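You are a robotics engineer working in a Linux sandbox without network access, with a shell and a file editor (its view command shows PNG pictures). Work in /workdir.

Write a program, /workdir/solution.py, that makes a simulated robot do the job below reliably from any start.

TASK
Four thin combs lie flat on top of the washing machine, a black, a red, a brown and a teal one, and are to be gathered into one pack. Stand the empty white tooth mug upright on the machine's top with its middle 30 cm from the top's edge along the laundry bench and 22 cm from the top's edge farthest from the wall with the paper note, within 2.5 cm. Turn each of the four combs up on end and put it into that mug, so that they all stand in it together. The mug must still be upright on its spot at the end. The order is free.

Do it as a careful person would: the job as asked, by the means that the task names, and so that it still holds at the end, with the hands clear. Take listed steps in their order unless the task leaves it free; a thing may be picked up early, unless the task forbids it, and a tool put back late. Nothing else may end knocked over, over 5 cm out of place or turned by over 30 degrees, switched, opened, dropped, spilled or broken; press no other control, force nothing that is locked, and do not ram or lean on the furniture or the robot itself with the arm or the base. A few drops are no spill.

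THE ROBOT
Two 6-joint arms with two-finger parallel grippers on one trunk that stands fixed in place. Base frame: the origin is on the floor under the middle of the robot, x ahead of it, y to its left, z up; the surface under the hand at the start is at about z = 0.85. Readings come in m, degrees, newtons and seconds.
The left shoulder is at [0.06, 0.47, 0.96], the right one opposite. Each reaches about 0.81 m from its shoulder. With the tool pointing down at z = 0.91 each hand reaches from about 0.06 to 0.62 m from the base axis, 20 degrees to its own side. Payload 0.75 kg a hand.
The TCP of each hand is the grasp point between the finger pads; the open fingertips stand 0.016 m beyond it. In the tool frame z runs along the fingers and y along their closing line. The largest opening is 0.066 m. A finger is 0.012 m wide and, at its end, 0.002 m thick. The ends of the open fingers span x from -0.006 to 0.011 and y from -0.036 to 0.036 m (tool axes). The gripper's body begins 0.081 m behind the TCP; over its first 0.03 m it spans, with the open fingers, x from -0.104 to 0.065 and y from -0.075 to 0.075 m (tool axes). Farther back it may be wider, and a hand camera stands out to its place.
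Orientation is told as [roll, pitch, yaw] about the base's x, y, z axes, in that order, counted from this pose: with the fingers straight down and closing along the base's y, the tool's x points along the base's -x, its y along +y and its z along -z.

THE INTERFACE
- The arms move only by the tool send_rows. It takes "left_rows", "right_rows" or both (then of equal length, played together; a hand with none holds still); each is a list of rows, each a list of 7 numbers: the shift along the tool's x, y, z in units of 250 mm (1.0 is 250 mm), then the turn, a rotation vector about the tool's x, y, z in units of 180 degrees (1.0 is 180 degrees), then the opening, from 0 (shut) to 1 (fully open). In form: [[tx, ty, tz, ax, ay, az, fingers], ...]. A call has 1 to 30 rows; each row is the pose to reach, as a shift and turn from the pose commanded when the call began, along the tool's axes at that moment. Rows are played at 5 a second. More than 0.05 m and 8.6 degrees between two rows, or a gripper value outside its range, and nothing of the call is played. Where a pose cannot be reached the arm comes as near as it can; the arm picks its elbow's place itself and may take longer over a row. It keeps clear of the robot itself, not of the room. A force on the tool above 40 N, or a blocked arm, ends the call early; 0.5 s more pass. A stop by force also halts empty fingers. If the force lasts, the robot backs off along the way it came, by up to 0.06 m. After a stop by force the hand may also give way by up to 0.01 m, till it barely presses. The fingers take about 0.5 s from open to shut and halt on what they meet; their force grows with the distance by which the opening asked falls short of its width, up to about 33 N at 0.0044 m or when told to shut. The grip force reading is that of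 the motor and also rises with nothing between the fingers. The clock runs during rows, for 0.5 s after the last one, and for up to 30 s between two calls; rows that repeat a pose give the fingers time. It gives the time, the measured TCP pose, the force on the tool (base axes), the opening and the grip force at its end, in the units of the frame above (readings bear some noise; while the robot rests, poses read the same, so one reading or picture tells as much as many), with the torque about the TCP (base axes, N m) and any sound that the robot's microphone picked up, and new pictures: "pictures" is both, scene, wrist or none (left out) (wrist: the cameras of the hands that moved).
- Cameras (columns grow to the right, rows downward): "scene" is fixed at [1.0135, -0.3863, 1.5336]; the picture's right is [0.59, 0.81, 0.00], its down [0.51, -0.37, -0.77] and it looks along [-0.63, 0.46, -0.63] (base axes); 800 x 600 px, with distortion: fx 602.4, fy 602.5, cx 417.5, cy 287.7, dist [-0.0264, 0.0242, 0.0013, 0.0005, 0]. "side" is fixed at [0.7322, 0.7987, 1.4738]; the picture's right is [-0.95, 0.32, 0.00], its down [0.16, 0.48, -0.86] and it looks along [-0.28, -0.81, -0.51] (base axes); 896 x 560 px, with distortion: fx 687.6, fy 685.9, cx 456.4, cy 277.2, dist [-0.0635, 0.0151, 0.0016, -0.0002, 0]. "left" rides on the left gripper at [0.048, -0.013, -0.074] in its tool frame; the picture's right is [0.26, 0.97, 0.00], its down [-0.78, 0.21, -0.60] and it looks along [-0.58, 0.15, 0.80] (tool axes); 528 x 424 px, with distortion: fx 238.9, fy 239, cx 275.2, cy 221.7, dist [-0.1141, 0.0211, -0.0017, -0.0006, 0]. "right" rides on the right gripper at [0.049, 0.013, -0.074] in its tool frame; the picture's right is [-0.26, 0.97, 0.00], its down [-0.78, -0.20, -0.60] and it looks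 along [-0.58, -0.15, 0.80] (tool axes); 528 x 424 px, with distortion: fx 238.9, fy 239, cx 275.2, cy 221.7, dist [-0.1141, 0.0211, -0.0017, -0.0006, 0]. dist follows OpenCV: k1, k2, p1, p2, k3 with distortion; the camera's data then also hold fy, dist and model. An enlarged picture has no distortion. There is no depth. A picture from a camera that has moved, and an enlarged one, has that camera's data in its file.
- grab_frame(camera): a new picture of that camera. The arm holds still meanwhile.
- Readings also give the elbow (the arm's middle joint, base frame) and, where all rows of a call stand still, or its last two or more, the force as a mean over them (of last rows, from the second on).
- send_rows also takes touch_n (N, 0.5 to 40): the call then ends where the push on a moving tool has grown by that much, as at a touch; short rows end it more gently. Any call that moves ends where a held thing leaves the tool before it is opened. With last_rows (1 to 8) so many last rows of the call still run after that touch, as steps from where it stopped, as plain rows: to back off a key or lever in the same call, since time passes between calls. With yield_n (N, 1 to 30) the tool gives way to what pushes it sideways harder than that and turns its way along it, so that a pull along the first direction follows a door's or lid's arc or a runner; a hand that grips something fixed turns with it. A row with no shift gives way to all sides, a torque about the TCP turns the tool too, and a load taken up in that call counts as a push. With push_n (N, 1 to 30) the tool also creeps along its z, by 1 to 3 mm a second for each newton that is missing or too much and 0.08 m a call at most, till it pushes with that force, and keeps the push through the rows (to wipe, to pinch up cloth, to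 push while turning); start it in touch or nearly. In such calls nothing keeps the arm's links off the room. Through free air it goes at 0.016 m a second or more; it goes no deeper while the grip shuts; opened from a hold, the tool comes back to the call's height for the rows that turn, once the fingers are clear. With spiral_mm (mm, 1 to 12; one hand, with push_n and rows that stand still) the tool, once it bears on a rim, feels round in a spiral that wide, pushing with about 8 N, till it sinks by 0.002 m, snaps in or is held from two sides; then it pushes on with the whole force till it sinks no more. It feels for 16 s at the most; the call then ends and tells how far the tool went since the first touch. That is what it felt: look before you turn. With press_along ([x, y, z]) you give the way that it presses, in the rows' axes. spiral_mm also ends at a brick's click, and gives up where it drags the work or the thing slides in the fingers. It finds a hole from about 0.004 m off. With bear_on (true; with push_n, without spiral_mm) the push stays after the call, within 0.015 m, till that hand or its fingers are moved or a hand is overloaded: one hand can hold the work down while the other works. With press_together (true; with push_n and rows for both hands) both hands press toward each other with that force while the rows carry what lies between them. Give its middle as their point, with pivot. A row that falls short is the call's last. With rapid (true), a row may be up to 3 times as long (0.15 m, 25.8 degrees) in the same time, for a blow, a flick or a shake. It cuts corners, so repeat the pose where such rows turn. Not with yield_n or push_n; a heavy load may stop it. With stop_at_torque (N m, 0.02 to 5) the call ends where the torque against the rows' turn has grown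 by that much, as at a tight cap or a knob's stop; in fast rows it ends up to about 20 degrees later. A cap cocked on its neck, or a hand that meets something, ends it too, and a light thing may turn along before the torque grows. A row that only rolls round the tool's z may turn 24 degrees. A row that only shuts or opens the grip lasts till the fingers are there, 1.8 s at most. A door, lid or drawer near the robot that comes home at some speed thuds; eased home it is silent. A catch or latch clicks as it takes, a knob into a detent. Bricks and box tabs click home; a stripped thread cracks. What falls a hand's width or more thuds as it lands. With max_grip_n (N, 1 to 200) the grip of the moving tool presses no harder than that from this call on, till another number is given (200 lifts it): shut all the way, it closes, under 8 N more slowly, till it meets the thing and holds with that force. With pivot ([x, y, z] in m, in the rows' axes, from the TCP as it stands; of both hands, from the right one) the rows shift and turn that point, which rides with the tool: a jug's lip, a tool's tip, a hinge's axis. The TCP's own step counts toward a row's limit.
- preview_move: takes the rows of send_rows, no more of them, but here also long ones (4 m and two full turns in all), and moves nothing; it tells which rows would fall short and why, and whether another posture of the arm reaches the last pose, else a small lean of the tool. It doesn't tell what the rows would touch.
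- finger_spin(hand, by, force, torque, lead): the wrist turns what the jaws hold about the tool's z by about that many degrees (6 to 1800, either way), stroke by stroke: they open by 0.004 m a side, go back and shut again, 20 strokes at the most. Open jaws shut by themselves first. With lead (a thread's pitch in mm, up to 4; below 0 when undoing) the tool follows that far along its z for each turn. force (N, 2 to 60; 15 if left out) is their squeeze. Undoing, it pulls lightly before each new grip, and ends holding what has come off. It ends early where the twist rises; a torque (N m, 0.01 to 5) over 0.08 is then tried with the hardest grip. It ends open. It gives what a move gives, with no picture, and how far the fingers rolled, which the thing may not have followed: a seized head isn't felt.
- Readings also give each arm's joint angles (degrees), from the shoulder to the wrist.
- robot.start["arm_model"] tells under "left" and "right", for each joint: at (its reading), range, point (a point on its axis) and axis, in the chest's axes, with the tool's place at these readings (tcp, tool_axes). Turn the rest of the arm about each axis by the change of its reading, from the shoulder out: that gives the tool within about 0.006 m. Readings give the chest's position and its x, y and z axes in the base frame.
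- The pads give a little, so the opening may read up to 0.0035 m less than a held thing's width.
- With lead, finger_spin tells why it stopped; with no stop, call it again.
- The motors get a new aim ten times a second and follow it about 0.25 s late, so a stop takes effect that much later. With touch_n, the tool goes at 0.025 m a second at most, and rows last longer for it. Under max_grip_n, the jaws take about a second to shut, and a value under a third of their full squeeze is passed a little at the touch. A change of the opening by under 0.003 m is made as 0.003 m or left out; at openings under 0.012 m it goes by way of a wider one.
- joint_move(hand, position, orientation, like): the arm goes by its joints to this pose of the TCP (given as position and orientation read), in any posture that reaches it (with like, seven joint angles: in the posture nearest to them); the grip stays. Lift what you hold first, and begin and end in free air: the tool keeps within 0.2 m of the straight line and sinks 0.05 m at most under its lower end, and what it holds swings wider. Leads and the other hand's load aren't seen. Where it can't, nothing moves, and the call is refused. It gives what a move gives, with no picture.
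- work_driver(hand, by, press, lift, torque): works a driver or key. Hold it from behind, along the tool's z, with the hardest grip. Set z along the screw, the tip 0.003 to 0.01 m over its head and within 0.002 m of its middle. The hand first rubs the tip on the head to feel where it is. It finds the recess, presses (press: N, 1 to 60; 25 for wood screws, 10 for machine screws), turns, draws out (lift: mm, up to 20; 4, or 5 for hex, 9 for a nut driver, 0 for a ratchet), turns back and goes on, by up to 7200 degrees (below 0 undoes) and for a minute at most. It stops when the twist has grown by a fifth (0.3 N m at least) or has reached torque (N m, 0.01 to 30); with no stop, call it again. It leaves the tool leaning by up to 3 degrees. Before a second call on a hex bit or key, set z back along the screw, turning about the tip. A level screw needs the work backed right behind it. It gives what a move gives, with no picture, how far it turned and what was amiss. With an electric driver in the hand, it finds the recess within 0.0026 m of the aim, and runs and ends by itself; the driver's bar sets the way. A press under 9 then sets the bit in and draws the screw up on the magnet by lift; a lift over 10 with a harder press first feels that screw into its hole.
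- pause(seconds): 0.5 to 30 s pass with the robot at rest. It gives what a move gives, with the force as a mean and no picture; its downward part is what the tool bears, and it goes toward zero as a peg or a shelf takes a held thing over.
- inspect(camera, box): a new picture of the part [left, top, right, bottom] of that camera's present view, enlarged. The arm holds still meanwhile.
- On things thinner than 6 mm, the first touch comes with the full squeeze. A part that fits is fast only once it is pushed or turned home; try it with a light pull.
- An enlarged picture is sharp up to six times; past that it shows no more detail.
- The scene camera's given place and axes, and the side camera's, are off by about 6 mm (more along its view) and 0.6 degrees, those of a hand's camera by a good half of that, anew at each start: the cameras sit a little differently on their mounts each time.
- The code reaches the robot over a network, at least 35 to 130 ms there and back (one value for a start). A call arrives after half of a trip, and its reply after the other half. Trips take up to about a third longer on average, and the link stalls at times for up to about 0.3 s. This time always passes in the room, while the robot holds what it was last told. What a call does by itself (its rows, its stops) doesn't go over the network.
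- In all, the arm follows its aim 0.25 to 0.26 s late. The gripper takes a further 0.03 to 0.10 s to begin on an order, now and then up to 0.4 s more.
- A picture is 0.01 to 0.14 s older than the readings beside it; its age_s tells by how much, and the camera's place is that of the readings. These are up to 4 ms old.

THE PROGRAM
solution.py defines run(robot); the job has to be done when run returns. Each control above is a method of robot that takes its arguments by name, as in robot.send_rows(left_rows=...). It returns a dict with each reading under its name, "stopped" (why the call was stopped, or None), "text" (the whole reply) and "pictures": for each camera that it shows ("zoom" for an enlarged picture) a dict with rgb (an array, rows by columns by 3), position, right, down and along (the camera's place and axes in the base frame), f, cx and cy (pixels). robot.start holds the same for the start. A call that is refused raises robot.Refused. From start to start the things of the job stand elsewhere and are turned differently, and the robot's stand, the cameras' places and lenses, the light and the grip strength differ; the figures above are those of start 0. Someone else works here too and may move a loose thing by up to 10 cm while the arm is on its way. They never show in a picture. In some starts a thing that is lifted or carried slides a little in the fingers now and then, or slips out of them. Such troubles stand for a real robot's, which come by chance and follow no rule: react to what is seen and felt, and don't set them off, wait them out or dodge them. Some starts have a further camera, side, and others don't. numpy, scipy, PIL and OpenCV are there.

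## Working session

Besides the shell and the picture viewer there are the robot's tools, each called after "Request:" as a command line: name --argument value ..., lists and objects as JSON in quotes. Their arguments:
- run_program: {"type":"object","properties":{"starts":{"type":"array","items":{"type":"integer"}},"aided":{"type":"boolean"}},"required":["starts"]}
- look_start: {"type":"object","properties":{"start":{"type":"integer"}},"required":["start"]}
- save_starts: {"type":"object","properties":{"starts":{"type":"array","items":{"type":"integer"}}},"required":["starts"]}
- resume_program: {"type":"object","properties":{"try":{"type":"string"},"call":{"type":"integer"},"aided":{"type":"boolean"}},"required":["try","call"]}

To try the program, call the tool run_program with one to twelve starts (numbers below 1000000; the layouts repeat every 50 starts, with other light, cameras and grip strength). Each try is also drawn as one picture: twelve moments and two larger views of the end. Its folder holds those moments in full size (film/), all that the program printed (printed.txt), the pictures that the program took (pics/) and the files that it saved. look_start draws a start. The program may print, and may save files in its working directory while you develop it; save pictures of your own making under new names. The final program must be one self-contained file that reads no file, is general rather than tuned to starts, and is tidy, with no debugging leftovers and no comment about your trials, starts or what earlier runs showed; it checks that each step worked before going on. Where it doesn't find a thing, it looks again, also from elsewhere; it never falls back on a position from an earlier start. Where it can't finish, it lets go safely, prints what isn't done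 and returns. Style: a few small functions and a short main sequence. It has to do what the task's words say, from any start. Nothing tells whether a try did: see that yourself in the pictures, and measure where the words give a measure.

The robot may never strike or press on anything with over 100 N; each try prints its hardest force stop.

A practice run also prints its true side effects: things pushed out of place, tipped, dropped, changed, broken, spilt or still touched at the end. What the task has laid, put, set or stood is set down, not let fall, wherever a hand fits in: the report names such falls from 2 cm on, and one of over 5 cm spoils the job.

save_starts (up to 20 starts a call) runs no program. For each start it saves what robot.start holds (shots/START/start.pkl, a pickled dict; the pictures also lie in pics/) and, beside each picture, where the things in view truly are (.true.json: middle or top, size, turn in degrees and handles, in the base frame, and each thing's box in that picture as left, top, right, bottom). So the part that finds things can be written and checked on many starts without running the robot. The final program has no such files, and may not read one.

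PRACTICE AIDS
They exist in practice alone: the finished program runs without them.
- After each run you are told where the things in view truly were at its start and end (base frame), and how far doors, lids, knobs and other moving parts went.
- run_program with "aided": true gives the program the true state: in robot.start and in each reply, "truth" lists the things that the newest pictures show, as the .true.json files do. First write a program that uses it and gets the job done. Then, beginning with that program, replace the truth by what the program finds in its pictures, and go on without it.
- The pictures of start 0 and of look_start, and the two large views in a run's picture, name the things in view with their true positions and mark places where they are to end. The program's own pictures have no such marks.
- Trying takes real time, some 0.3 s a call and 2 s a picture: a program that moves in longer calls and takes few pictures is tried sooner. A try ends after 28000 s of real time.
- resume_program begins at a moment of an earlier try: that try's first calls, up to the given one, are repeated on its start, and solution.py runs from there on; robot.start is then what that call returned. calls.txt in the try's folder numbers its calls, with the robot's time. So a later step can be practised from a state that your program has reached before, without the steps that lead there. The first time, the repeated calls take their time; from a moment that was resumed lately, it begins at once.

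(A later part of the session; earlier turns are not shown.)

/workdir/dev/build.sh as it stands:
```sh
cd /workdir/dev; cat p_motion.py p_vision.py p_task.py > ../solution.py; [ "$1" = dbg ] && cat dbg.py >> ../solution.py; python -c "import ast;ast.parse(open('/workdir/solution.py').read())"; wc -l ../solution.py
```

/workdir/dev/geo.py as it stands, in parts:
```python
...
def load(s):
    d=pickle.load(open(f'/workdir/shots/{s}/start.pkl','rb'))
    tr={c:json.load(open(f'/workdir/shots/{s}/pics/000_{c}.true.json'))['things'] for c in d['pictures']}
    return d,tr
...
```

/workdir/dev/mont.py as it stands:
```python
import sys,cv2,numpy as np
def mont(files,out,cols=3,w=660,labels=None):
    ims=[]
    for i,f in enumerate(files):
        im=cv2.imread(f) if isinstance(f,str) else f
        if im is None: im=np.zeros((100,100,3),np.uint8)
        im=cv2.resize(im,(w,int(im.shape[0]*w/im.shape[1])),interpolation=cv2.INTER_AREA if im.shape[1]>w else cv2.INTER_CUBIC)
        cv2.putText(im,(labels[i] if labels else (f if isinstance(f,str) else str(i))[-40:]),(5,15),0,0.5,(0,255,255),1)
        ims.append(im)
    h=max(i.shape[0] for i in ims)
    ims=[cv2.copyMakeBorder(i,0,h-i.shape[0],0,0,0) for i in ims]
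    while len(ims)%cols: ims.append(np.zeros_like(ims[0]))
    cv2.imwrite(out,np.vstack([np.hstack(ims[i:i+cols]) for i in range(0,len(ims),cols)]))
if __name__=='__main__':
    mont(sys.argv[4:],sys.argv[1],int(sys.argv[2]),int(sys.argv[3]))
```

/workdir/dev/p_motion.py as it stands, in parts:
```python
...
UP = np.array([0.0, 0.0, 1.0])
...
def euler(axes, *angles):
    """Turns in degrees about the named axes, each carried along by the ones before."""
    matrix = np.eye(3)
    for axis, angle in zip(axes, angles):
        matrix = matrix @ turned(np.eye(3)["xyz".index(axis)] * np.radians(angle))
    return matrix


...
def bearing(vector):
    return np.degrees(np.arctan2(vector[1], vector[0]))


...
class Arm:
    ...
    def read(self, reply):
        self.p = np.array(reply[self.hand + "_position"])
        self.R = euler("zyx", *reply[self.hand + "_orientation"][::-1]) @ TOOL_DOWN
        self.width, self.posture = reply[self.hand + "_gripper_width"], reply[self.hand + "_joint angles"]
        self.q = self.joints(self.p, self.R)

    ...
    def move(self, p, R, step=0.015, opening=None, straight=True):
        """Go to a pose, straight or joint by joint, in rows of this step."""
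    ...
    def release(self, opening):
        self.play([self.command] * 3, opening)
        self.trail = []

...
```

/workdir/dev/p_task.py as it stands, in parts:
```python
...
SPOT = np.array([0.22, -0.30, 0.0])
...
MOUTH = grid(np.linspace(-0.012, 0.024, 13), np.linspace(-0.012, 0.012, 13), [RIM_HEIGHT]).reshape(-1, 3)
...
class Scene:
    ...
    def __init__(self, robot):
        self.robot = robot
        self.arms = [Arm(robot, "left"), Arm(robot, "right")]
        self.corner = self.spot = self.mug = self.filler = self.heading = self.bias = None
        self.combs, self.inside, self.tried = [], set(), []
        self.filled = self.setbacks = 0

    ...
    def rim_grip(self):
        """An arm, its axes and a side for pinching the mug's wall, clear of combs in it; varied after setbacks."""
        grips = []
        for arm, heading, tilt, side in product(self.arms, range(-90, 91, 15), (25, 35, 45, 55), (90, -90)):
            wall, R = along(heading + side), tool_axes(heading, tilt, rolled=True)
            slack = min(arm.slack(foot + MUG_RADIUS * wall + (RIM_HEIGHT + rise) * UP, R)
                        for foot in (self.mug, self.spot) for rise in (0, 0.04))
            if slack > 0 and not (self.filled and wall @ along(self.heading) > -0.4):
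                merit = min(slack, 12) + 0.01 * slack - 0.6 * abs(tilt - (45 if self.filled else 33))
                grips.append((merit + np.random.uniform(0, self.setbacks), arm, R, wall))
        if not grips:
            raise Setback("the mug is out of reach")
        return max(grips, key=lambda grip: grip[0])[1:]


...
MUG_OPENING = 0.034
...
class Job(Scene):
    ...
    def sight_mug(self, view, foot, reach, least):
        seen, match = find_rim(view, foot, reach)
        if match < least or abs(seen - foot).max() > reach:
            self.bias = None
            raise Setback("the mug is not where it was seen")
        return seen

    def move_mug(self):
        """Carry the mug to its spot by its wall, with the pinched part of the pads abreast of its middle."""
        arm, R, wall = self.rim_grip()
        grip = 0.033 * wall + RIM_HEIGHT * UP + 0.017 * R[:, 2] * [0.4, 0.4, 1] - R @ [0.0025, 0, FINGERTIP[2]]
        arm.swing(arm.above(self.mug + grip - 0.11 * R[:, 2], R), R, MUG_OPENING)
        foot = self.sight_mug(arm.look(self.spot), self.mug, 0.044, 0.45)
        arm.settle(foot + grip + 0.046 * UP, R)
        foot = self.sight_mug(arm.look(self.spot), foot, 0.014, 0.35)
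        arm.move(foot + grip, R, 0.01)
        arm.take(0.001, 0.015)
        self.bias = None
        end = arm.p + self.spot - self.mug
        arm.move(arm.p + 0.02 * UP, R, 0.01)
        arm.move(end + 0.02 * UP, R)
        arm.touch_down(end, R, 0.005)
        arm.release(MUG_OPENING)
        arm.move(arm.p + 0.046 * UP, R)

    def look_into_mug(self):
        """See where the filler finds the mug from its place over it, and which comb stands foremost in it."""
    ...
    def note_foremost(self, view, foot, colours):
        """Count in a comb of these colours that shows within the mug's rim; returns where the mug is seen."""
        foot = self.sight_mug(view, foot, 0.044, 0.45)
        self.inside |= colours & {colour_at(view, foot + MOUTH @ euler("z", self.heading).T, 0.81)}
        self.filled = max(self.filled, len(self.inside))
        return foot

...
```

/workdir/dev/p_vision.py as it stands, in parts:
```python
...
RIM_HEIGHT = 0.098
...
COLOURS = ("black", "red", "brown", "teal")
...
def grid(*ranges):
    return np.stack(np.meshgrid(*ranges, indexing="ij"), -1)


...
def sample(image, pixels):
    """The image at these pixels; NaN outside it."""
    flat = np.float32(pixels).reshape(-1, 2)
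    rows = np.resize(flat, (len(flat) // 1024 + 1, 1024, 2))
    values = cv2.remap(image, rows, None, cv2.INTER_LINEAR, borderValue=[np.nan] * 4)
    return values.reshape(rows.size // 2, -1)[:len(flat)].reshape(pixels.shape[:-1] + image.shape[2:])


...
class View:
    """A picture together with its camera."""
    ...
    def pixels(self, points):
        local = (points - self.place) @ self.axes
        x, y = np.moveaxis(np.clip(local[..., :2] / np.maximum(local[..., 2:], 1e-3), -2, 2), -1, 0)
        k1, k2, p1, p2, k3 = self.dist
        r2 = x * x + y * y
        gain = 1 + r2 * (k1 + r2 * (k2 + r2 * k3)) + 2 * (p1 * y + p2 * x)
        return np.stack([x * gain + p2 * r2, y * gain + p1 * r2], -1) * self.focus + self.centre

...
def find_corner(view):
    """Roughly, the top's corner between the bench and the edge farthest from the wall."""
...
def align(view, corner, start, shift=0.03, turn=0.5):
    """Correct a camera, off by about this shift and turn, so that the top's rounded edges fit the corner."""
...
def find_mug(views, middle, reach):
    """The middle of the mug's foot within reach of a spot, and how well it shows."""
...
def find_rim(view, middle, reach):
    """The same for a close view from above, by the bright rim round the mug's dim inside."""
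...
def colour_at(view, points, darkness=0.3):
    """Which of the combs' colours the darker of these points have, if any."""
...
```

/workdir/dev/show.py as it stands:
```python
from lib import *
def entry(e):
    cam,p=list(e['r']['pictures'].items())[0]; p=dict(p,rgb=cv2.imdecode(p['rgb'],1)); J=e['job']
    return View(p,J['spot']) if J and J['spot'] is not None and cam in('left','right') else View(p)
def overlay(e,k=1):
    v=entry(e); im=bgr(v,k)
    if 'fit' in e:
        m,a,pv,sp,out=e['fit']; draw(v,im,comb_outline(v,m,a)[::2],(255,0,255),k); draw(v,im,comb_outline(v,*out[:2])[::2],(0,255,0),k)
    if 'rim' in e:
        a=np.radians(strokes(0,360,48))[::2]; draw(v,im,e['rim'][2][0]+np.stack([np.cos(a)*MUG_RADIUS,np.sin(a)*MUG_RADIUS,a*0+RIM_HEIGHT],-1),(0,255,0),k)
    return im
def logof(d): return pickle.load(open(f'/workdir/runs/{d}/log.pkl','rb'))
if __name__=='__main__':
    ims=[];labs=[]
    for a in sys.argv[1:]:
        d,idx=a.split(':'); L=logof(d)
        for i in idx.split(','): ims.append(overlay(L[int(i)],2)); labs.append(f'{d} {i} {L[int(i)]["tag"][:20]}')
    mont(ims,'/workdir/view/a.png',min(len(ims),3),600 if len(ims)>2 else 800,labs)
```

View /workdir/view/a.png

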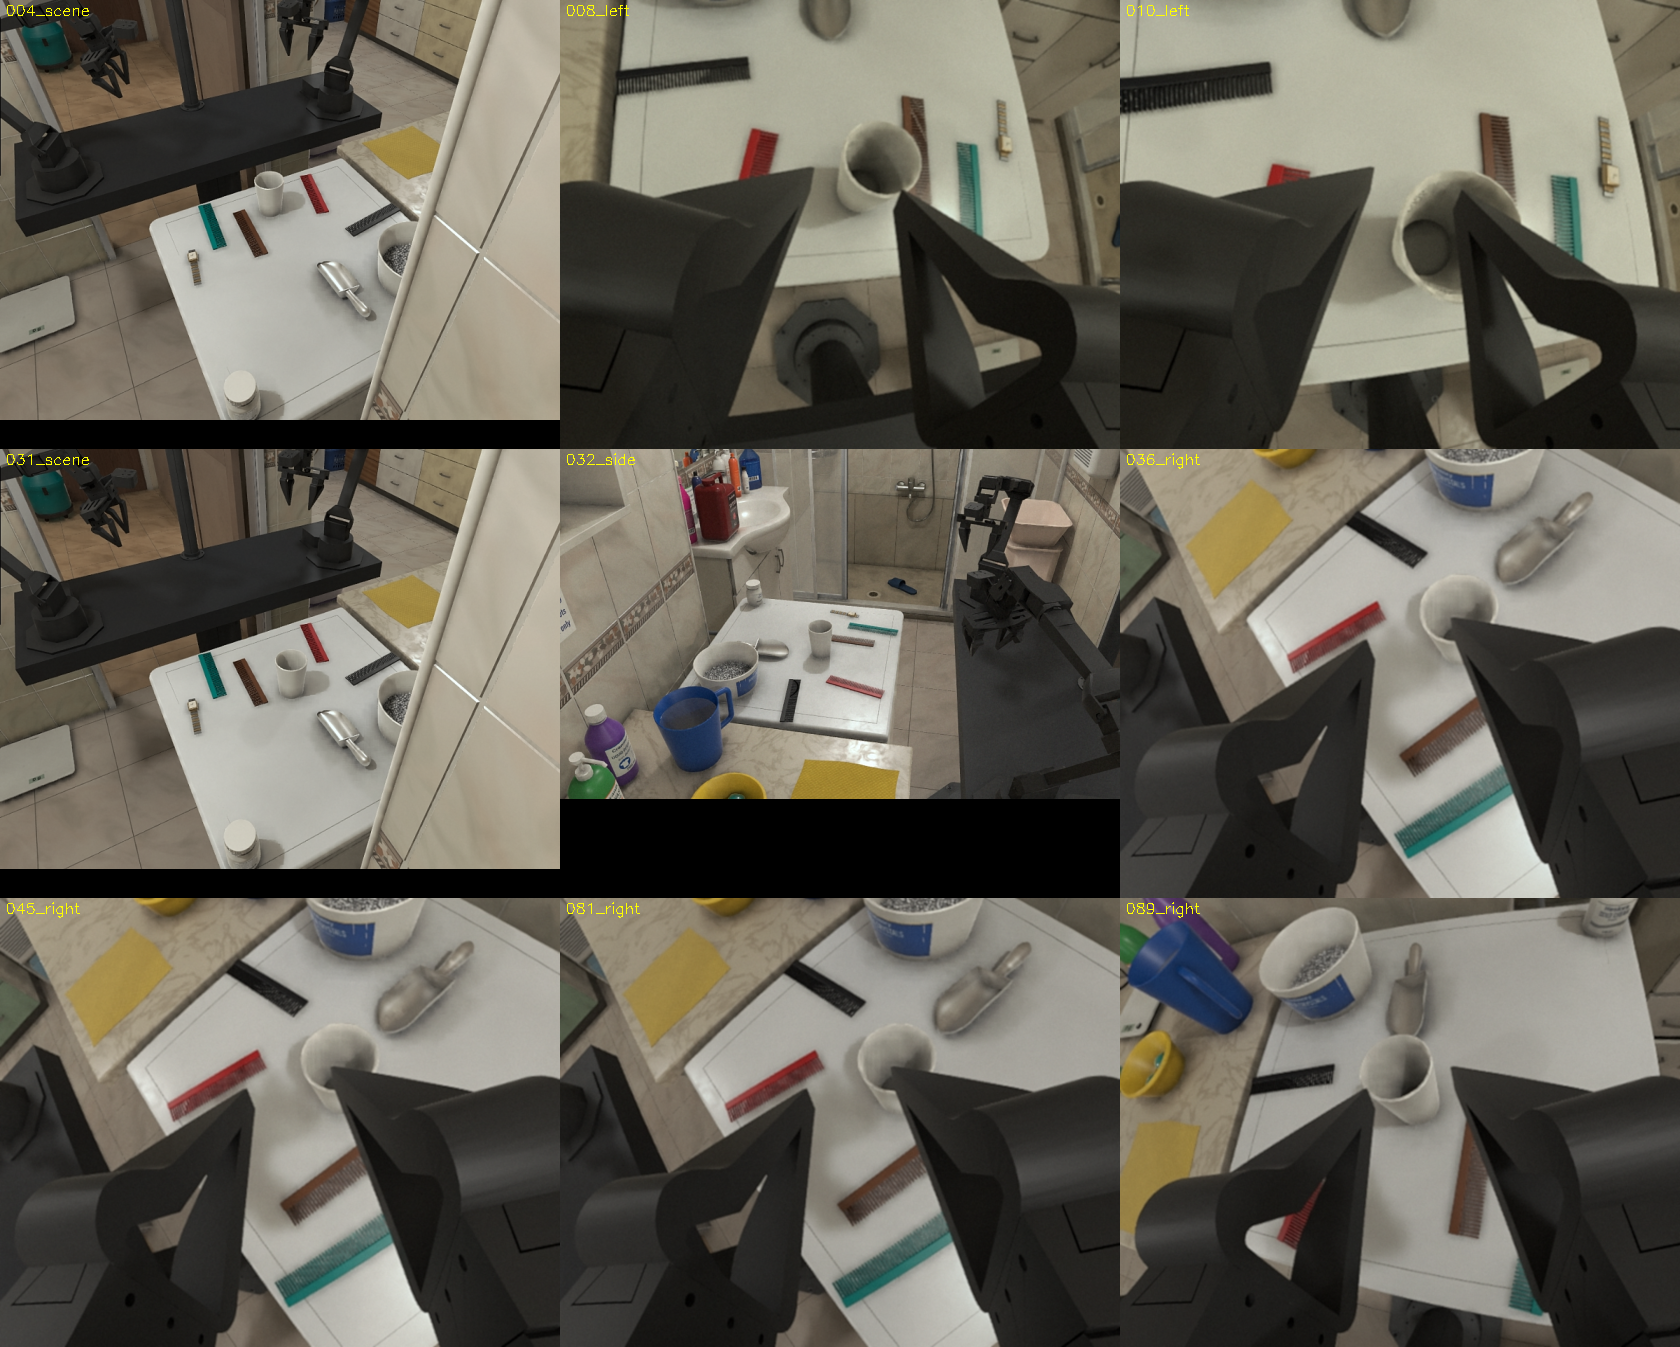

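View /workdir/view/b.png

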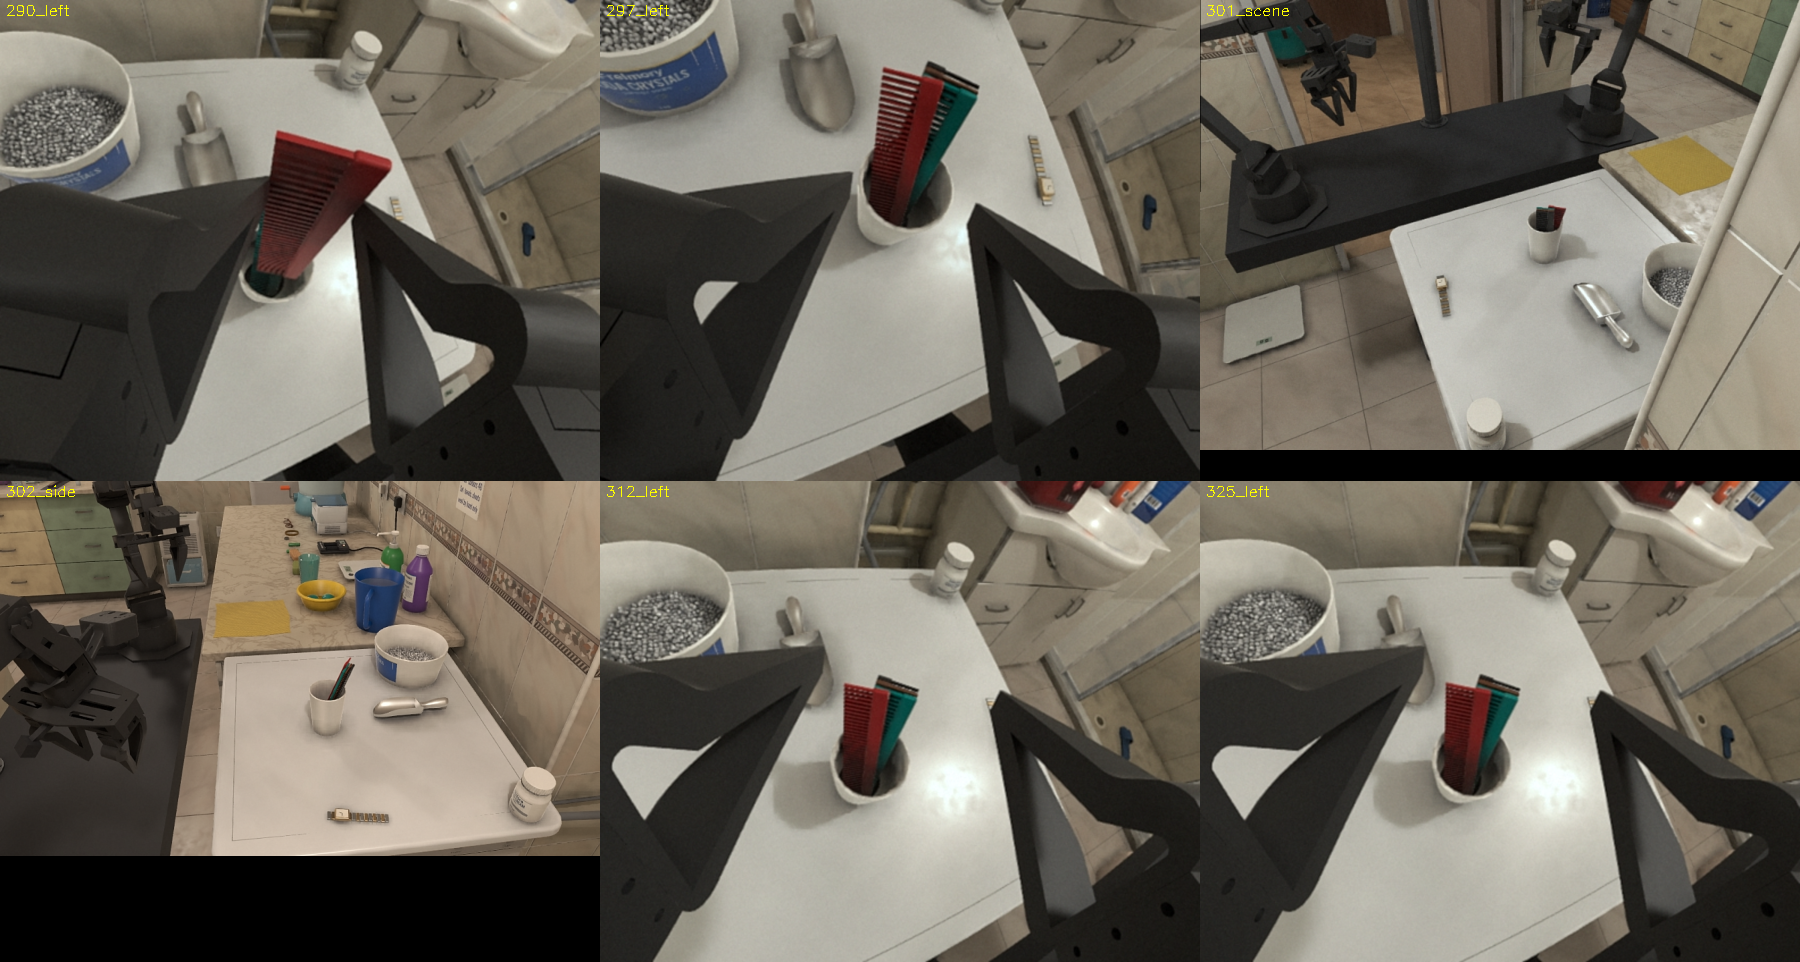

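```bash
cd /workdir/dev && cat t_col3.py | head -40; head -c 600 ../runs/031_start5316/pics/036_right.json; echo; sed -n 1,40p ../runs/031_start5316/calls.txt | cut -c1-150; ls ../runs | tr '\n' ' '; nproc
```

```text
import re,glob
from show import *
out={c:[] for c in COLOURS}
for d in sorted(glob.glob('/workdir/runs/01[367]*')):
    L=logof(d.split('/')[-1])
    for l in open(d+'/printed.txt'):
        if l.startswith('PINCH'): col=l.split()[1]
        if re.search(r'rim \S*stand_comb',l):
            i=int(l.split()[-1]); e=L[i]
            if e['rim'][1]<0.02: continue
            v=entry(e); pts=e['rim'][2][0]+MOUTH@euler('z',e['job']['heading']).T
            c=np.nan_to_num(sample(v.rgb,v.pixels(pts)),nan=1); out[col].append((*np.median(c[c.min(1)<=np.percentile(c.min(1),60)],0),colour_at(v,pts,0.81)==col))
for c,o in out.items():
    r,g,b,ok=np.array(o).T; rng=lambda x:np.round(np.percentile(x,[0,10,90,100]),3)
    print(c,len(o),'wrong',int((ok==0).sum()),'g-r',rng(g-r),'(g-r)/r',rng((g-r)/r),'r-b',rng(r-b),'(r-b)/b',rng((r-b)/b),'(r-g)/g',rng((r-g)/g),sep='\n   ' if 0 else ' ')
{"position": [0.5292, -0.0846, 1.1574], "right": [0.7452, -0.6381, -0.1936], "down": [-0.664, -0.7367, -0.1275], "along": [-0.0612, 0.2235, -0.9728], "f": 238.9, "cx": 275.2, "cy": 221.7, "fy": 239.0, "dist": [-0.1141, 0.0211, -0.0017, -0.0006, 0], "model": "radial", "age_s": 0.034}
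1 3.0 s send_rows
2 6.0 s send_rows
3 6.2 s grab_frame
4 6.3 s grab_frame
5 14.2 s send_rows
6 14.3 s grab_frame
7 17.2 s send_rows
8 17.5 s grab_frame
9 19.6 s send_rows
10 21.1 s send_rows
11 22.5 s send_rows
12 24.9 s send_rows
13 26.1 s send_rows
14 26.9 s send_rows
15 27.8 s send_rows
16 28.6 s send_rows
17 29.4 s send_rows
18 30.2 s send_rows
19 31.0 s send_rows
20 33.3 s send_rows
21 34.9 s send_rows
22 37.0 s send_rows
23 43.2 s send_rows
24 43.3 s grab_frame
25 43.4 s grab_frame
26 51.6 s send_rows
27 53.1 s send_rows
28 53.2 s grab_frame
29 60.2 s send_rows
30 61.6 s send_rows
31 61.7 s grab_frame
32 61.9 s grab_frame
33 70.1 s send_rows
34 71.5 s send_rows
35 71.6 s grab_frame
36 78.6 s send_rows
37 80.0 s send_rows
38 80.1 s grab_frame
39 80.3 s grab_frame
40 88.6 s send_rows
002_start1 005_start0 006_start0 007_start0 007_start10 007_start5 008_start0 009_start0 010_start1 010_start2 010_start4 010_start6 011_start11 011_start12 011_start26 011_start28 011_start3 011_start7 011_start8 011_start9 012_start3 012_start7 012_start9 013_start13 013_start14 013_start15 013_start16 013_start17 013_start18 013_start19 013_start20 014_start14 014_start15 014_start16 014_start19 015_start13 015_start16 015_start17 016_start21 016_start22 016_start23 016_start24 016_start25 016_start27 016_start29 016_start30 016_start31 016_start32 017_start33 017_start34 017_start35 017_start36 017_start37 017_start38 017_start39 018_start35 018_start36 019_start40 019_start41 019_start42 019_start43 019_start44 019_start45 019_start46 019_start47 019_start48 019_start49 020_start104 020_start157 020_start210 020_start263 020_start316 020_start369 020_start422 020_start476 020_start51 020_start528 020_start586 020_start653 021_start210 022_start210 023_start210 023_start41 023_start43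 023_start45 024_start1000 024_start1052 024_start1105 024_start1156 024_start1208 024_start1259 024_start1311 024_start1362 024_start1414 024_start1465 024_start1517 024_start1568 025_start1052 026_start1052 027_start1052 028_start1052 029_start1052 029_start2019 029_start2070 029_start2121 029_start2173 029_start2224 029_start2275 029_start2327 029_start2379 029_start2430 029_start2481 029_start2532 030_start3033 030_start3084 030_start3135 030_start3186 030_start3237 030_start3288 030_start3339 030_start3390 030_start3442 030_start3494 030_start3546 030_start3598 031_start5001 031_start5053 031_start5104 031_start5157 031_start5210 031_start5263 031_start5316 031_start5372 031_start5426 031_start5488 031_start5547 031_start5599 2
```

```bash
cd /workdir/dev && cat > t_5316.py <<'E'
from lib import *
import json
def pic(d,n):
    p=json.load(open(f'{d}/{n}.json')); p['rgb']=cv2.imread(f'{d}/{n}.png')[...,::-1]; return p
if __name__=='__main__':
    d='/workdir/runs/031_start5316/pics'
    for a,b in (('004_scene','005_side'),('031_scene','032_side'),('107_scene','108_side')):
        V=[View(pic(d,a)),View(pic(d,b))]; cs=[find_corner(v) for v in V]; C=np.mean(cs,0)
        for v,c in zip(V,cs): align(v,C,c)
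        foot,m=find_mug(V,C+SPOT,0.26); print(a,C,foot,'off',np.round(1000*(foot-C-SPOT)),m)
        if a=='031_scene': F=foot; S=C+SPOT
        if a=='004_scene': F0=foot
    for n,f in (('008_left',F0),('036_right',F),('089_right',F)):
        v=View(pic(d,n),S); s,m=find_rim(v,f,0.044); print(n,np.round(1000*(s-f)),m)
        if n=='008_left':
            v=View(pic(d,'010_left'),S); s2,m=find_rim(v,s,0.014); print('010',np.round(1000*(s2-s)),m)
E
python t_5316.py
cat > t_rimstat.py <<'E'
import re,glob,numpy as np,collections
S=collections.defaultdict(list); off=[]
for d in sorted(glob.glob('/workdir/runs/0[12]*')+glob.glob('/workdir/runs/030*')):
    if int(d.split('/')[-1][:3])<19: continue
    n=0;first=None
    for l in open(d+'/printed.txt'):
        m=re.match(r'  rim (\S+) match (\S+) shift \[(.*)\] pic (\d+)',l)
        if m:
            tag=m[1]; 
            if 'move_mug' in tag: tag+=str(n%2); n+=1
            S[tag].append((float(m[2]),d.split('/')[-1],m[4]))
        m=re.match(r'SURVEY \S+ spot \[.*?\] mug \[(.*?)\]',l)
        if m and n and first is None: first=np.array(m[1].split(),float); off.append((round(np.hypot(*first),1),d.split('/')[-1]))
for k,v in S.items(): print(k,len(v),np.percentile([x[0] for x in v],[0,5,25,50]),sorted(v)[:6])
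print(len(off),np.percentile([o[0] for o in off],[50,75,90,100]),sorted(off)[-8:])
E
python t_rimstat.py
```

```text
004_scene [0.36  0.302 0.85 ] [0.473 0.002 0.85 ] off [-107.    0.    0.] 0.7158191352481607
031_scene [0.36  0.302 0.85 ] [ 0.598 -0.004  0.85 ] off [18. -6.  0.] 0.7900199448298615
107_scene [0.36  0.302 0.85 ] [0.577 0.007 0.85 ] off [-3.  5.  0.] 0.8001616983218922
008_left [ 2. -1.  0.] 0.9471350853919983
010 [-1. -2.  0.] 0.7142068689346314
036_right [-4. -6.  0.] 0.3777854251384735
089_right [9. 0. 0.] 0.8618808334350586
sight_mug<move_mug0 59 [0.62  0.759 0.86  0.92 ] [(0.62, '029_start2121', '2'), (0.7, '029_start2173', '6'), (0.75, '029_start2173', '2'), (0.76, '030_start3135', '2'), (0.77, '029_start2430', '2'), (0.8, '024_start1517', '2')]
sight_mug<move_mug1 59 [0.17  0.23  0.535 0.6  ] [(0.17, '030_start3598', '3'), (0.21, '029_start2173', '3'), (0.23, '019_start43', '3'), (0.23, '029_start2019', '3'), (0.28, '024_start1465', '3'), (0.37, '029_start2121', '3')]
sight_mug<note_foremost<look_into_mug 53 [0.65  0.696 0.85  0.92 ] [(0.65, '019_start43', '10'), (0.65, '024_start1208', '6'), (0.69, '029_start2275', '6'), (0.7, '023_start43', '6'), (0.73, '023_start45', '65'), (0.75, '019_start40', '6')]
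sight_mug<stand_comb 205 [0.38  0.432 0.5   0.57 ] [(0.38, '029_start2070', '46'), (0.38, '030_start3033', '18'), (0.41, '019_start41', '44'), (0.41, '024_start1208', '10'), (0.41, '024_start1414', '46'), (0.42, '029_start2019', '46')]
sight_mug<note_foremost<stand_comb 204 [0.59 0.67 0.72 0.76] [(0.59, '030_start3135', '44'), (0.61, '019_start46', '20'), (0.61, '030_start3186', '48'), (0.63, '019_start46', '12'), (0.64, '019_start46', '32'), (0.64, '024_start1311', '12')]
52 [  6.05    9.375  36.41  159.8  ] [(np.float64(12.2), '027_start1052'), (np.float64(14.0), '019_start48'), (np.float64(38.9), '029_start2173'), (np.float64(51.2), '024_start1465'), (np.float64(82.7), '019_start43'), (np.float64(107.2), '029_start2019'), (np.float64(122.1), '030_start3598'), (np.float64(159.8), '024_start1362')]
```

```bash
cd /workdir/dev && cat > t_col5.py <<'E'
import re,glob,collections
from show import *
from t_5316 import pic
cases=[]
for d in sorted(glob.glob('/workdir/runs/0[123]*')):
    n=d.split('/')[-1]
    if not 19<=int(n[:3])<=30 or not os.path.exists(d+'/log.pkl'): continue
    L=None; done=[]
    for l in open(d+'/printed.txt'):
        if l.startswith('PINCH'): col=l.split()[1]
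        m=re.match(r'  rim (\S*note_foremost\S*) match (\S+)',l)
        if m and float(m[2])>0.45:
            L=L or logof(n); i=int(l.split()[-1]); e=L[i]
            stand='stand_comb' in m[1]
            if stand: done=done+[col]
            cases.append((n,i,entry(e),e['rim'][2][0],e['job']['heading'],col if stand else None,set(done)))
d='/workdir/runs/031_start5210/pics'
V=[View(pic(d,'301_scene')),View(pic(d,'302_side'))]; cs=[find_corner(v) for v in V]; C=np.mean(cs,0)
for v,c in zip(V,cs): align(v,C,c)
foot,m=find_mug(V,C+SPOT,0.26); h=bearing(C+SPOT-np.array([0.06,0.47,0]))+15
for n in ('297_left','312_left'):
    v=View(pic(d,n),C+SPOT); s,m=find_rim(v,foot,0.044); cases.append(('5210',n,v,s,h,'red',set(COLOURS)))
for c in cases: c[2].white=None
out=[]
for n,i,v,foot,h,col,done in cases:
    P=grid(np.linspace(-0.012,0.024,19),np.arange(-0.030,0.0301,0.001),[RIM_HEIGHT])[:,:,0]
    out.append((n,i,sample(v.rgb,v.pixels(foot+P@euler('z',h).T)),col,done))
pickle.dump(out,open('mouth.pkl','wb')); print(len(out))
E
python t_col5.py
cat > t_col6.py <<'E'
import pickle,numpy as np,collections
D=pickle.load(open('mouth.pkl','rb'))
def name(colours,darkness=0.81):
    colours=np.nan_to_num(colours.reshape(-1,3),nan=1)
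    red, green, blue = np.median(colours[colours.min(1) <= np.percentile(colours.min(1), 60)], 0)
    dark = 1 - min(red, green, blue)
    if dark < darkness: return None
    if red - green > min(0.28 * dark, 0.95 * green): return "red"
    if green - red > min(0.15 * dark, 0.8 * red): return "teal"
    return "brown" if red - blue > 0.06 * dark else "black"
for label,strips in dict(now=[(0,12)],three12=[(0,12),(-10,12),(10,12)],three8=[(0,8),(-10,8),(10,8)],three6=[(0,6),(-11,6),(11,6)],three5=[(0,5),(-12,5),(12,5)],five=[(0,5),(-7,5),(7,5),(-14,5),(14,5)]).items():
    miss=[];false=[]
    for n,i,im,col,done in D:
        S={name(im[:,30+c-h:31+c+h]) for c,h in strips}-{None}
        if col and col not in S: miss.append((n[-5:],i,col,S))
        if S-done: false.append((n[-5:],i,S-done))
    print(label,'miss',miss,'\n    false',len(false),false[:12])
E
python t_col6.py
```

```text
259
now miss [('art45', 60, 'brown', {'black'}), ('5210', '297_left', 'red', {'brown'}), ('5210', '312_left', 'red', {'brown'})] 
    false 0 []
three12 miss [] 
    false 0 []
three8 miss [] 
    false 0 []
three6 miss [] 
    false 4 [('art49', 20, {'brown'}), ('t1517', 24, {'black'}), ('t3084', 14, {'black'}), ('t3237', 20, {'brown'})]
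three5 miss [] 
    false 8 [('art44', 20, {'brown'}), ('art49', 20, {'brown'}), ('t1000', 12, {'brown'}), ('t1517', 24, {'black'}), ('t2121', 12, {'black'}), ('t3084', 14, {'black'}), ('t3237', 20, {'brown'}), ('t3339', 12, {'brown'})]
five miss [] 
    false 16 [('art44', 20, {'brown'}), ('art49', 12, {'brown'}), ('rt210', 48, {'brown'}), ('t1000', 12, {'brown'}), ('t1156', 20, {'black'}), ('t1517', 16, {'black'}), ('t1517', 24, {'black'}), ('t2121', 12, {'black'}), ('t2173', 24, {'black'}), ('t2327', 20, {'black'}), ('t3033', 20, {'brown'}), ('t3186', 16, {'brown'})]
```

```bash
cd /workdir/runs/031_start5599 && cat printed.txt; grep -n -i -v -E "send_rows$|grab_frame$" calls.txt | head; ls pics | grep png | tr '\n' ' '; ls film
```

```text
Looking again, as the brown comb is not seen in the mug.
Looking again, as the right arm did not get there: stopped in row 4 (right hand): the force on the tool passed its limit at 40 N (the readings are from after the stop); the commanded pose is now the measured one.
The four combs stand in the mug on its spot.
000_left.png 000_right.png 000_scene.png 000_side.png 004_scene.png 005_side.png 008_right.png 010_right.png 028_scene.png 029_side.png 033_right.png 040_right.png 042_right.png 062_right.png 064_right.png 072_right.png 075_scene.png 076_side.png 078_left.png 082_right.png 087_right.png 093_right.png 096_right.png 115_right.png 118_right.png 127_scene.png 128_side.png 130_left.png 133_right.png 138_right.png 144_left.png 146_left.png 176_scene.png 177_side.png 180_right.png 182_right.png 201_right.png 203_right.png 209_right.png 214_scene.png 215_side.png 218_left.png 220_left.png 249_scene.png 250_side.png 253_right.png 255_right.png 273_right.png 275_right.png 282_right.png 286_scene.png 287_side.png 00_0s.png
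01_19s.png
02_43s.png
03_71s.png
04_95s.png
05_117s.png
06_164s.png
07_204s.png
08_263s.png
09_320s.png
10_364s.png
11_420s.png
```

View /workdir/runs/031_start5599/film.png

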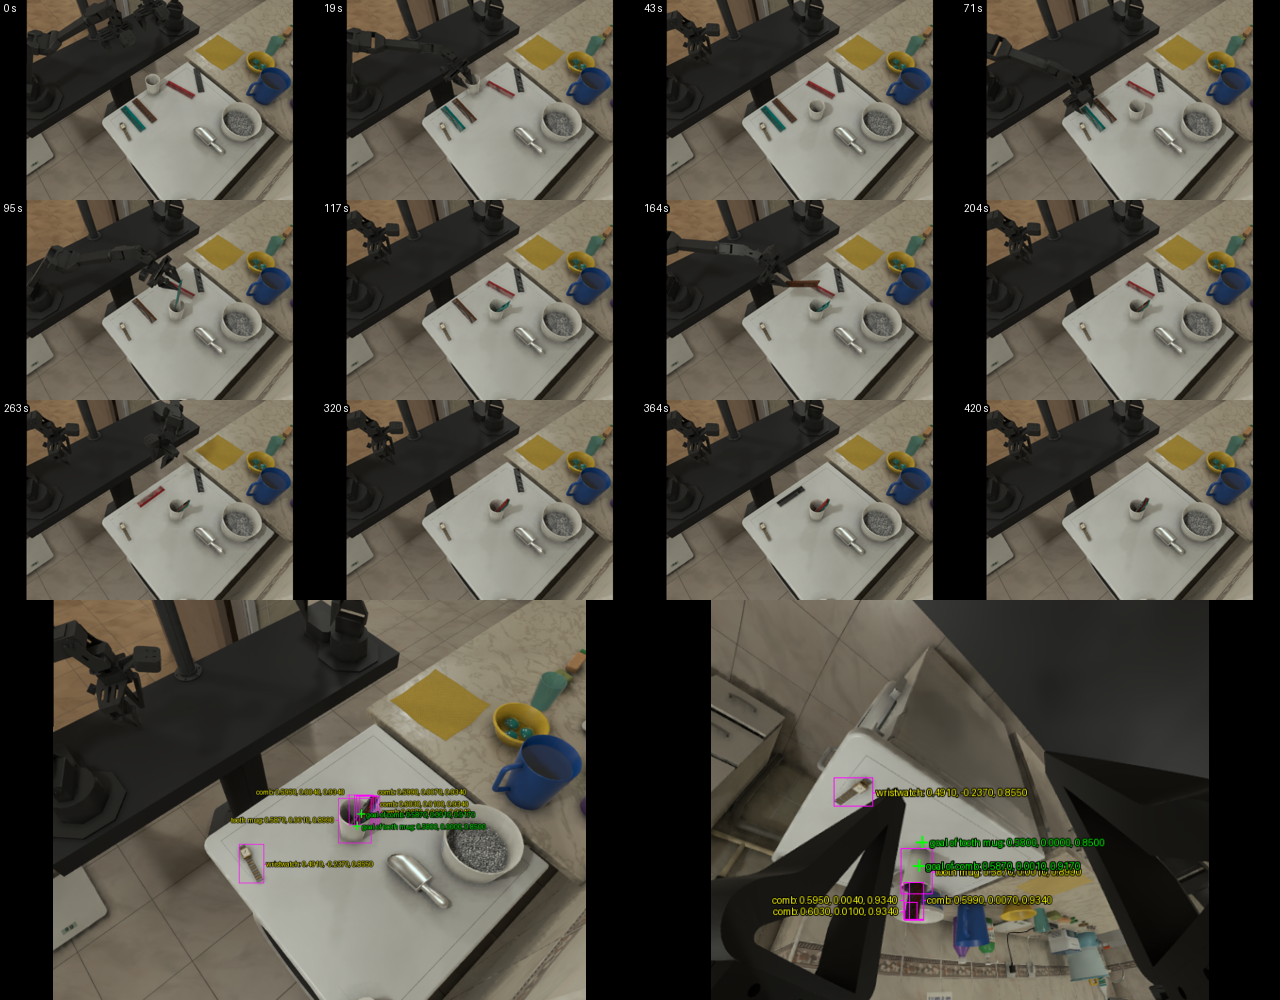

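```bash
cd /workdir/dev && python - <<'E'
import cv2
from mont import mont
d='/workdir/runs/031_start5599/pics/'
names=['028_scene','040_right','042_right','072_right','115_right','118_right','127_scene','128_side','138_right']
mont([cv2.imread(d+n+'.png') for n in names],'/workdir/view/a.png',3,600,names)
E
sed -n 80,112p ../runs/031_start5599/calls.txt | tr '\n' ';'; cat brief.py
```

```text
80 152.0 s send_rows;81 153.0 s send_rows;82 153.8 s send_rows;83 154.6 s send_rows;84 155.4 s send_rows;85 156.2 s send_rows;86 157.0 s send_rows;87 158.4 s send_rows;88 159.8 s send_rows;89 161.8 s send_rows;90 164.5 s send_rows;91 171.1 s send_rows;92 172.2 s send_rows;93 172.3 s grab_frame;94 175.1 s send_rows;95 175.2 s grab_frame;96 176.4 s send_rows;97 178.2 s send_rows;98 180.0 s send_rows;99 181.4 s send_rows;100 182.6 s send_rows;101 184.2 s send_rows;102 190.8 s send_rows;103 190.9 s grab_frame;104 191.0 s grab_frame;105 195.3 s send_rows;106 195.3 s grab_frame;107 198.3 s send_rows;108 200.8 s send_rows;109 200.9 s grab_frame;110 203.6 s send_rows;111 213.2 s send_rows;112 214.0 s send_rows;import sys,re,glob
for d in sys.argv[1:]:
    print('==',d)
    out=''
    for l in open(d+'/printed.txt'):
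        l=l.rstrip()
        if not l.strip() or l.startswith(('  . ','   true')): continue
        if l.startswith('SURVEY'):
            m=re.match(r'SURVEY (t\d+) spot \[.*?\] mug (\[.*?\]|None) \[(.*?)\] ',l); cs=re.findall(r"'(\w+) ([\d.]+)",m[3]); out+=f"\n{m[1]} mug{m[2]} "+' '.join(c[:3]+v[1:] for c,v in cs)
        elif l.startswith('PINCH'): w=l.split(); out+=f' | {w[1]} {w[2][0]} h{w[4]} t{w[6]} m{w[8]} {w[9][0]}'
        elif l.startswith('  fit'): out+=' f'+re.search(r'share ([\d.]+)',l)[1]
        elif l.startswith('  rim'): m=re.search(r'match ([-\d.]+) shift \[(.*?)\]',l); out+=f' rim{m[1]}({",".join("%.0f"%float(x) for x in m[2].split()[:2])})'
        elif l.startswith('  touch'): out+=' z'+l.split()[3]
        elif l.startswith('  fingers'): m=re.search(r'share ([\d.]+) \[(.*?)\]',l); out+=f' cal{m[1]}({",".join("%.0f"%float(x) for x in m[2].split())})'
        elif l.startswith('  bare'): out+=' '+l[2:l.index(']')+1]
        elif l.startswith('  take'): out+=' w%.1f'%(1000*float(l.split()[1]))
        else: out+='\n   !! '+l[:260]
    print(out.strip())
```

View /workdir/view/a.png

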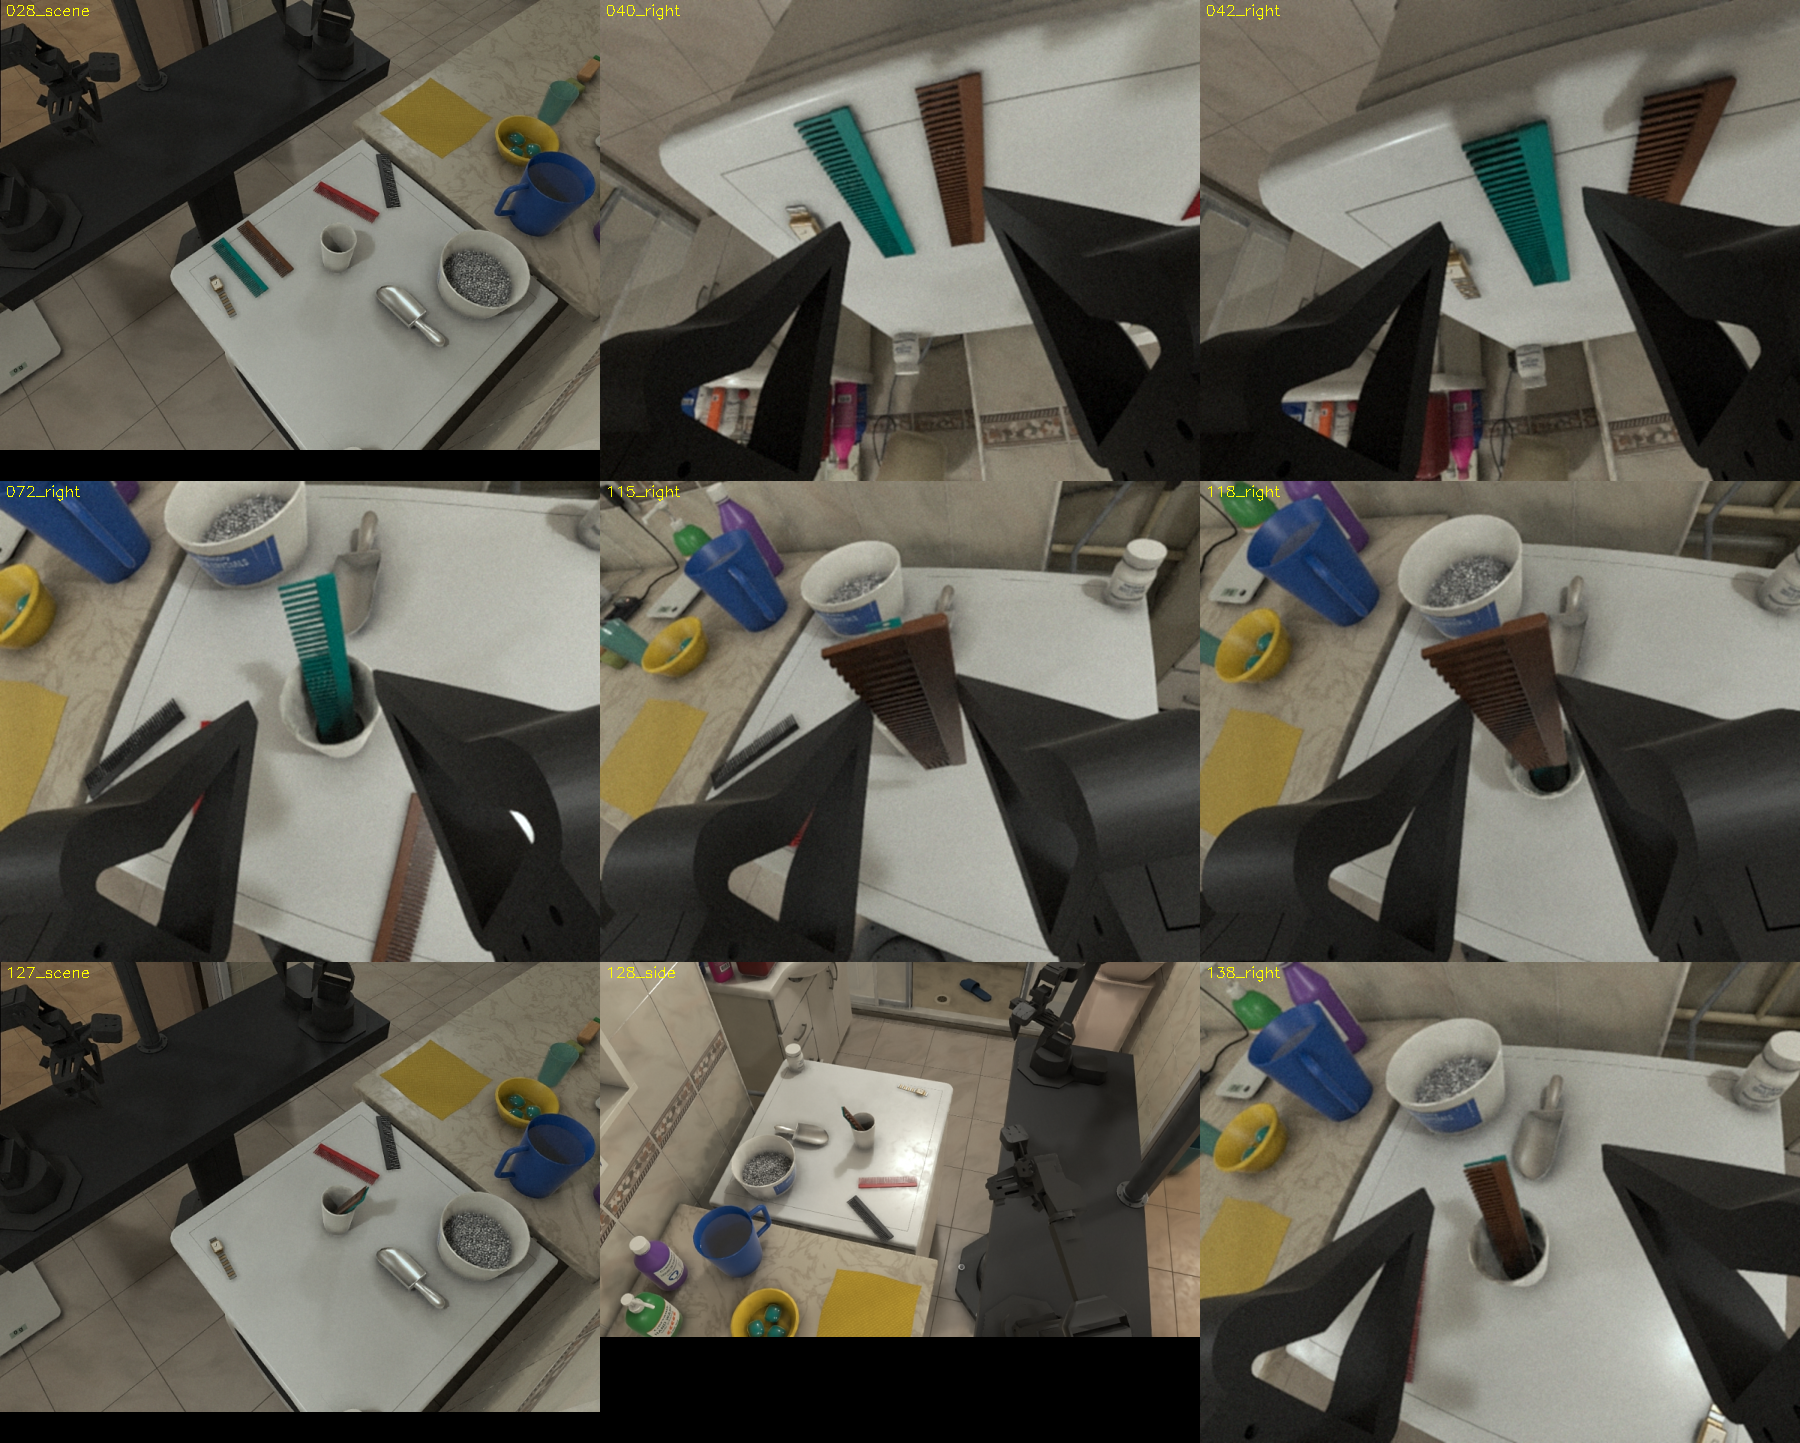

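```bash
cd /workdir/dev && python - <<'E'
s=open('p_task.py').read()
def rep(a,b):
    global s
    assert s.count(a)==1,a
    s=s.replace(a,b)
rep('''        """Count in a comb of these colours that shows within the mug's rim; returns where the mug is seen."""
        foot = self.sight_mug(view, foot, 0.044, 0.45)
        self.inside |= colours & {colour_at(view, foot + MOUTH @ euler("z", self.heading).T, 0.81)}
''','''        """Count in the combs of these colours that show within the mug's rim; returns where the mug is seen."""
        foot = self.sight_mug(view, foot, 0.044, 0.45)
        patches = [foot + (MOUTH + [0, aside, 0]) @ euler("z", self.heading).T for aside in (-0.01, 0, 0.01)]
        self.inside |= colours & {colour_at(view, patch, 0.81) for patch in patches}
''')
rep('''        self.combs, self.inside, self.tried = [], set(), []
''','''        self.combs, self.inside, self.tried, self.failed_grips = [], set(), [], []
''')
rep('''clear of combs in it; varied after setbacks."""''','''clear of combs in it, unlike those that failed."""''')
rep('''                grips.append((merit + np.random.uniform(0, self.setbacks), arm, R, wall))
''','''                failures = sum(arm is other and wall @ other_wall > 0.9 for other, other_wall in self.failed_grips)
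                grips.append((merit - 3 * failures, arm, R, wall))
''')
rep('''        arm, R, wall = self.rim_grip()
''','''        arm, R, wall = self.rim_grip()
        self.failed_grips.append((arm, wall))
''')
rep('''        arm.release(MUG_OPENING)
        arm.move(arm.p + 0.046 * UP, R)
''','''        arm.release(MUG_OPENING)
        arm.move(arm.p + 0.046 * UP, R)
        self.failed_grips.clear()
''')
open('p_task.py','w').write(s)
E
for d in ../runs/0[123]*; do [ -f $d/pics/000_side.png ] || echo -n "$(basename $d) "; done; echo; sh build.sh dbg
```

```text
022_start210 025_start1052 026_start1052 
992 ../solution.py
```

```bash
cd /workdir && for d in runs/0[123]*; do n=$(ls $d/pics | grep -c '_side.png'); m=$(ls $d/pics | grep -c '_scene.png'); [ $n -lt $m ] && echo -n "$(basename $d):$n/$m "; done; echo; ls shots | wc -l; python - <<'E'
import pickle,glob
for f in sorted(glob.glob('/workdir/shots/*/start.pkl')):
    d=pickle.load(open(f,'rb'))
    if 'side' not in d['pictures']: print(f)
E
cat dev/t_full.py
```

```text
015_start13:1/11 015_start16:1/13 015_start17:1/12 
50
from show import *
for d in sys.argv[1:]:
    L=[e for e in logof(d) if e['tag'].startswith('survey')]; out={}; done=set()
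    C=L[-1]['job']['spot']-SPOT
    for e in L:
        cam=list(e['r']['pictures'])[0]; k=(cam,len(e['inside']))
        if k in done or k[1]==0: continue
        done.add(k); v=entry(e); sh=align(v,C,find_corner(v)); f,ma=find_mug([v],C+SPOT,0.26)
        fp=[f'{c.colour}{c.match:.2f}' for c in comb_spots(v,C) if c.match>0.55 and (c.colour in e['inside'])]
        out.setdefault(cam,[]).append(f'{ma:.2f}/{gap(f,e["job"]["mug"])*1000:.0f}'+''.join(fp))
    print(d,out)ls: cannot access 'runs/025_start1052/pics': No such file or directory
ls: cannot access 'runs/025_start1052/pics': No such file or directory
ls: cannot access 'runs/026_start1052/pics': No such file or directory
ls: cannot access 'runs/026_start1052/pics': No such file or directory
```

```bash
cd /workdir && sh dev/build.sh dbg && cat >> solution.py <<'E'
_run2 = run
def run(robot):
    robot.start["pictures"].pop("side", None)
    print("CAMS", list(robot.start["pictures"]))
    _run2(robot)
E
tail -5 solution.py
```

```text
992 ../solution.py
_run2 = run
def run(robot):
    robot.start["pictures"].pop("side", None)
    print("CAMS", list(robot.start["pictures"]))
    _run2(robot)
```

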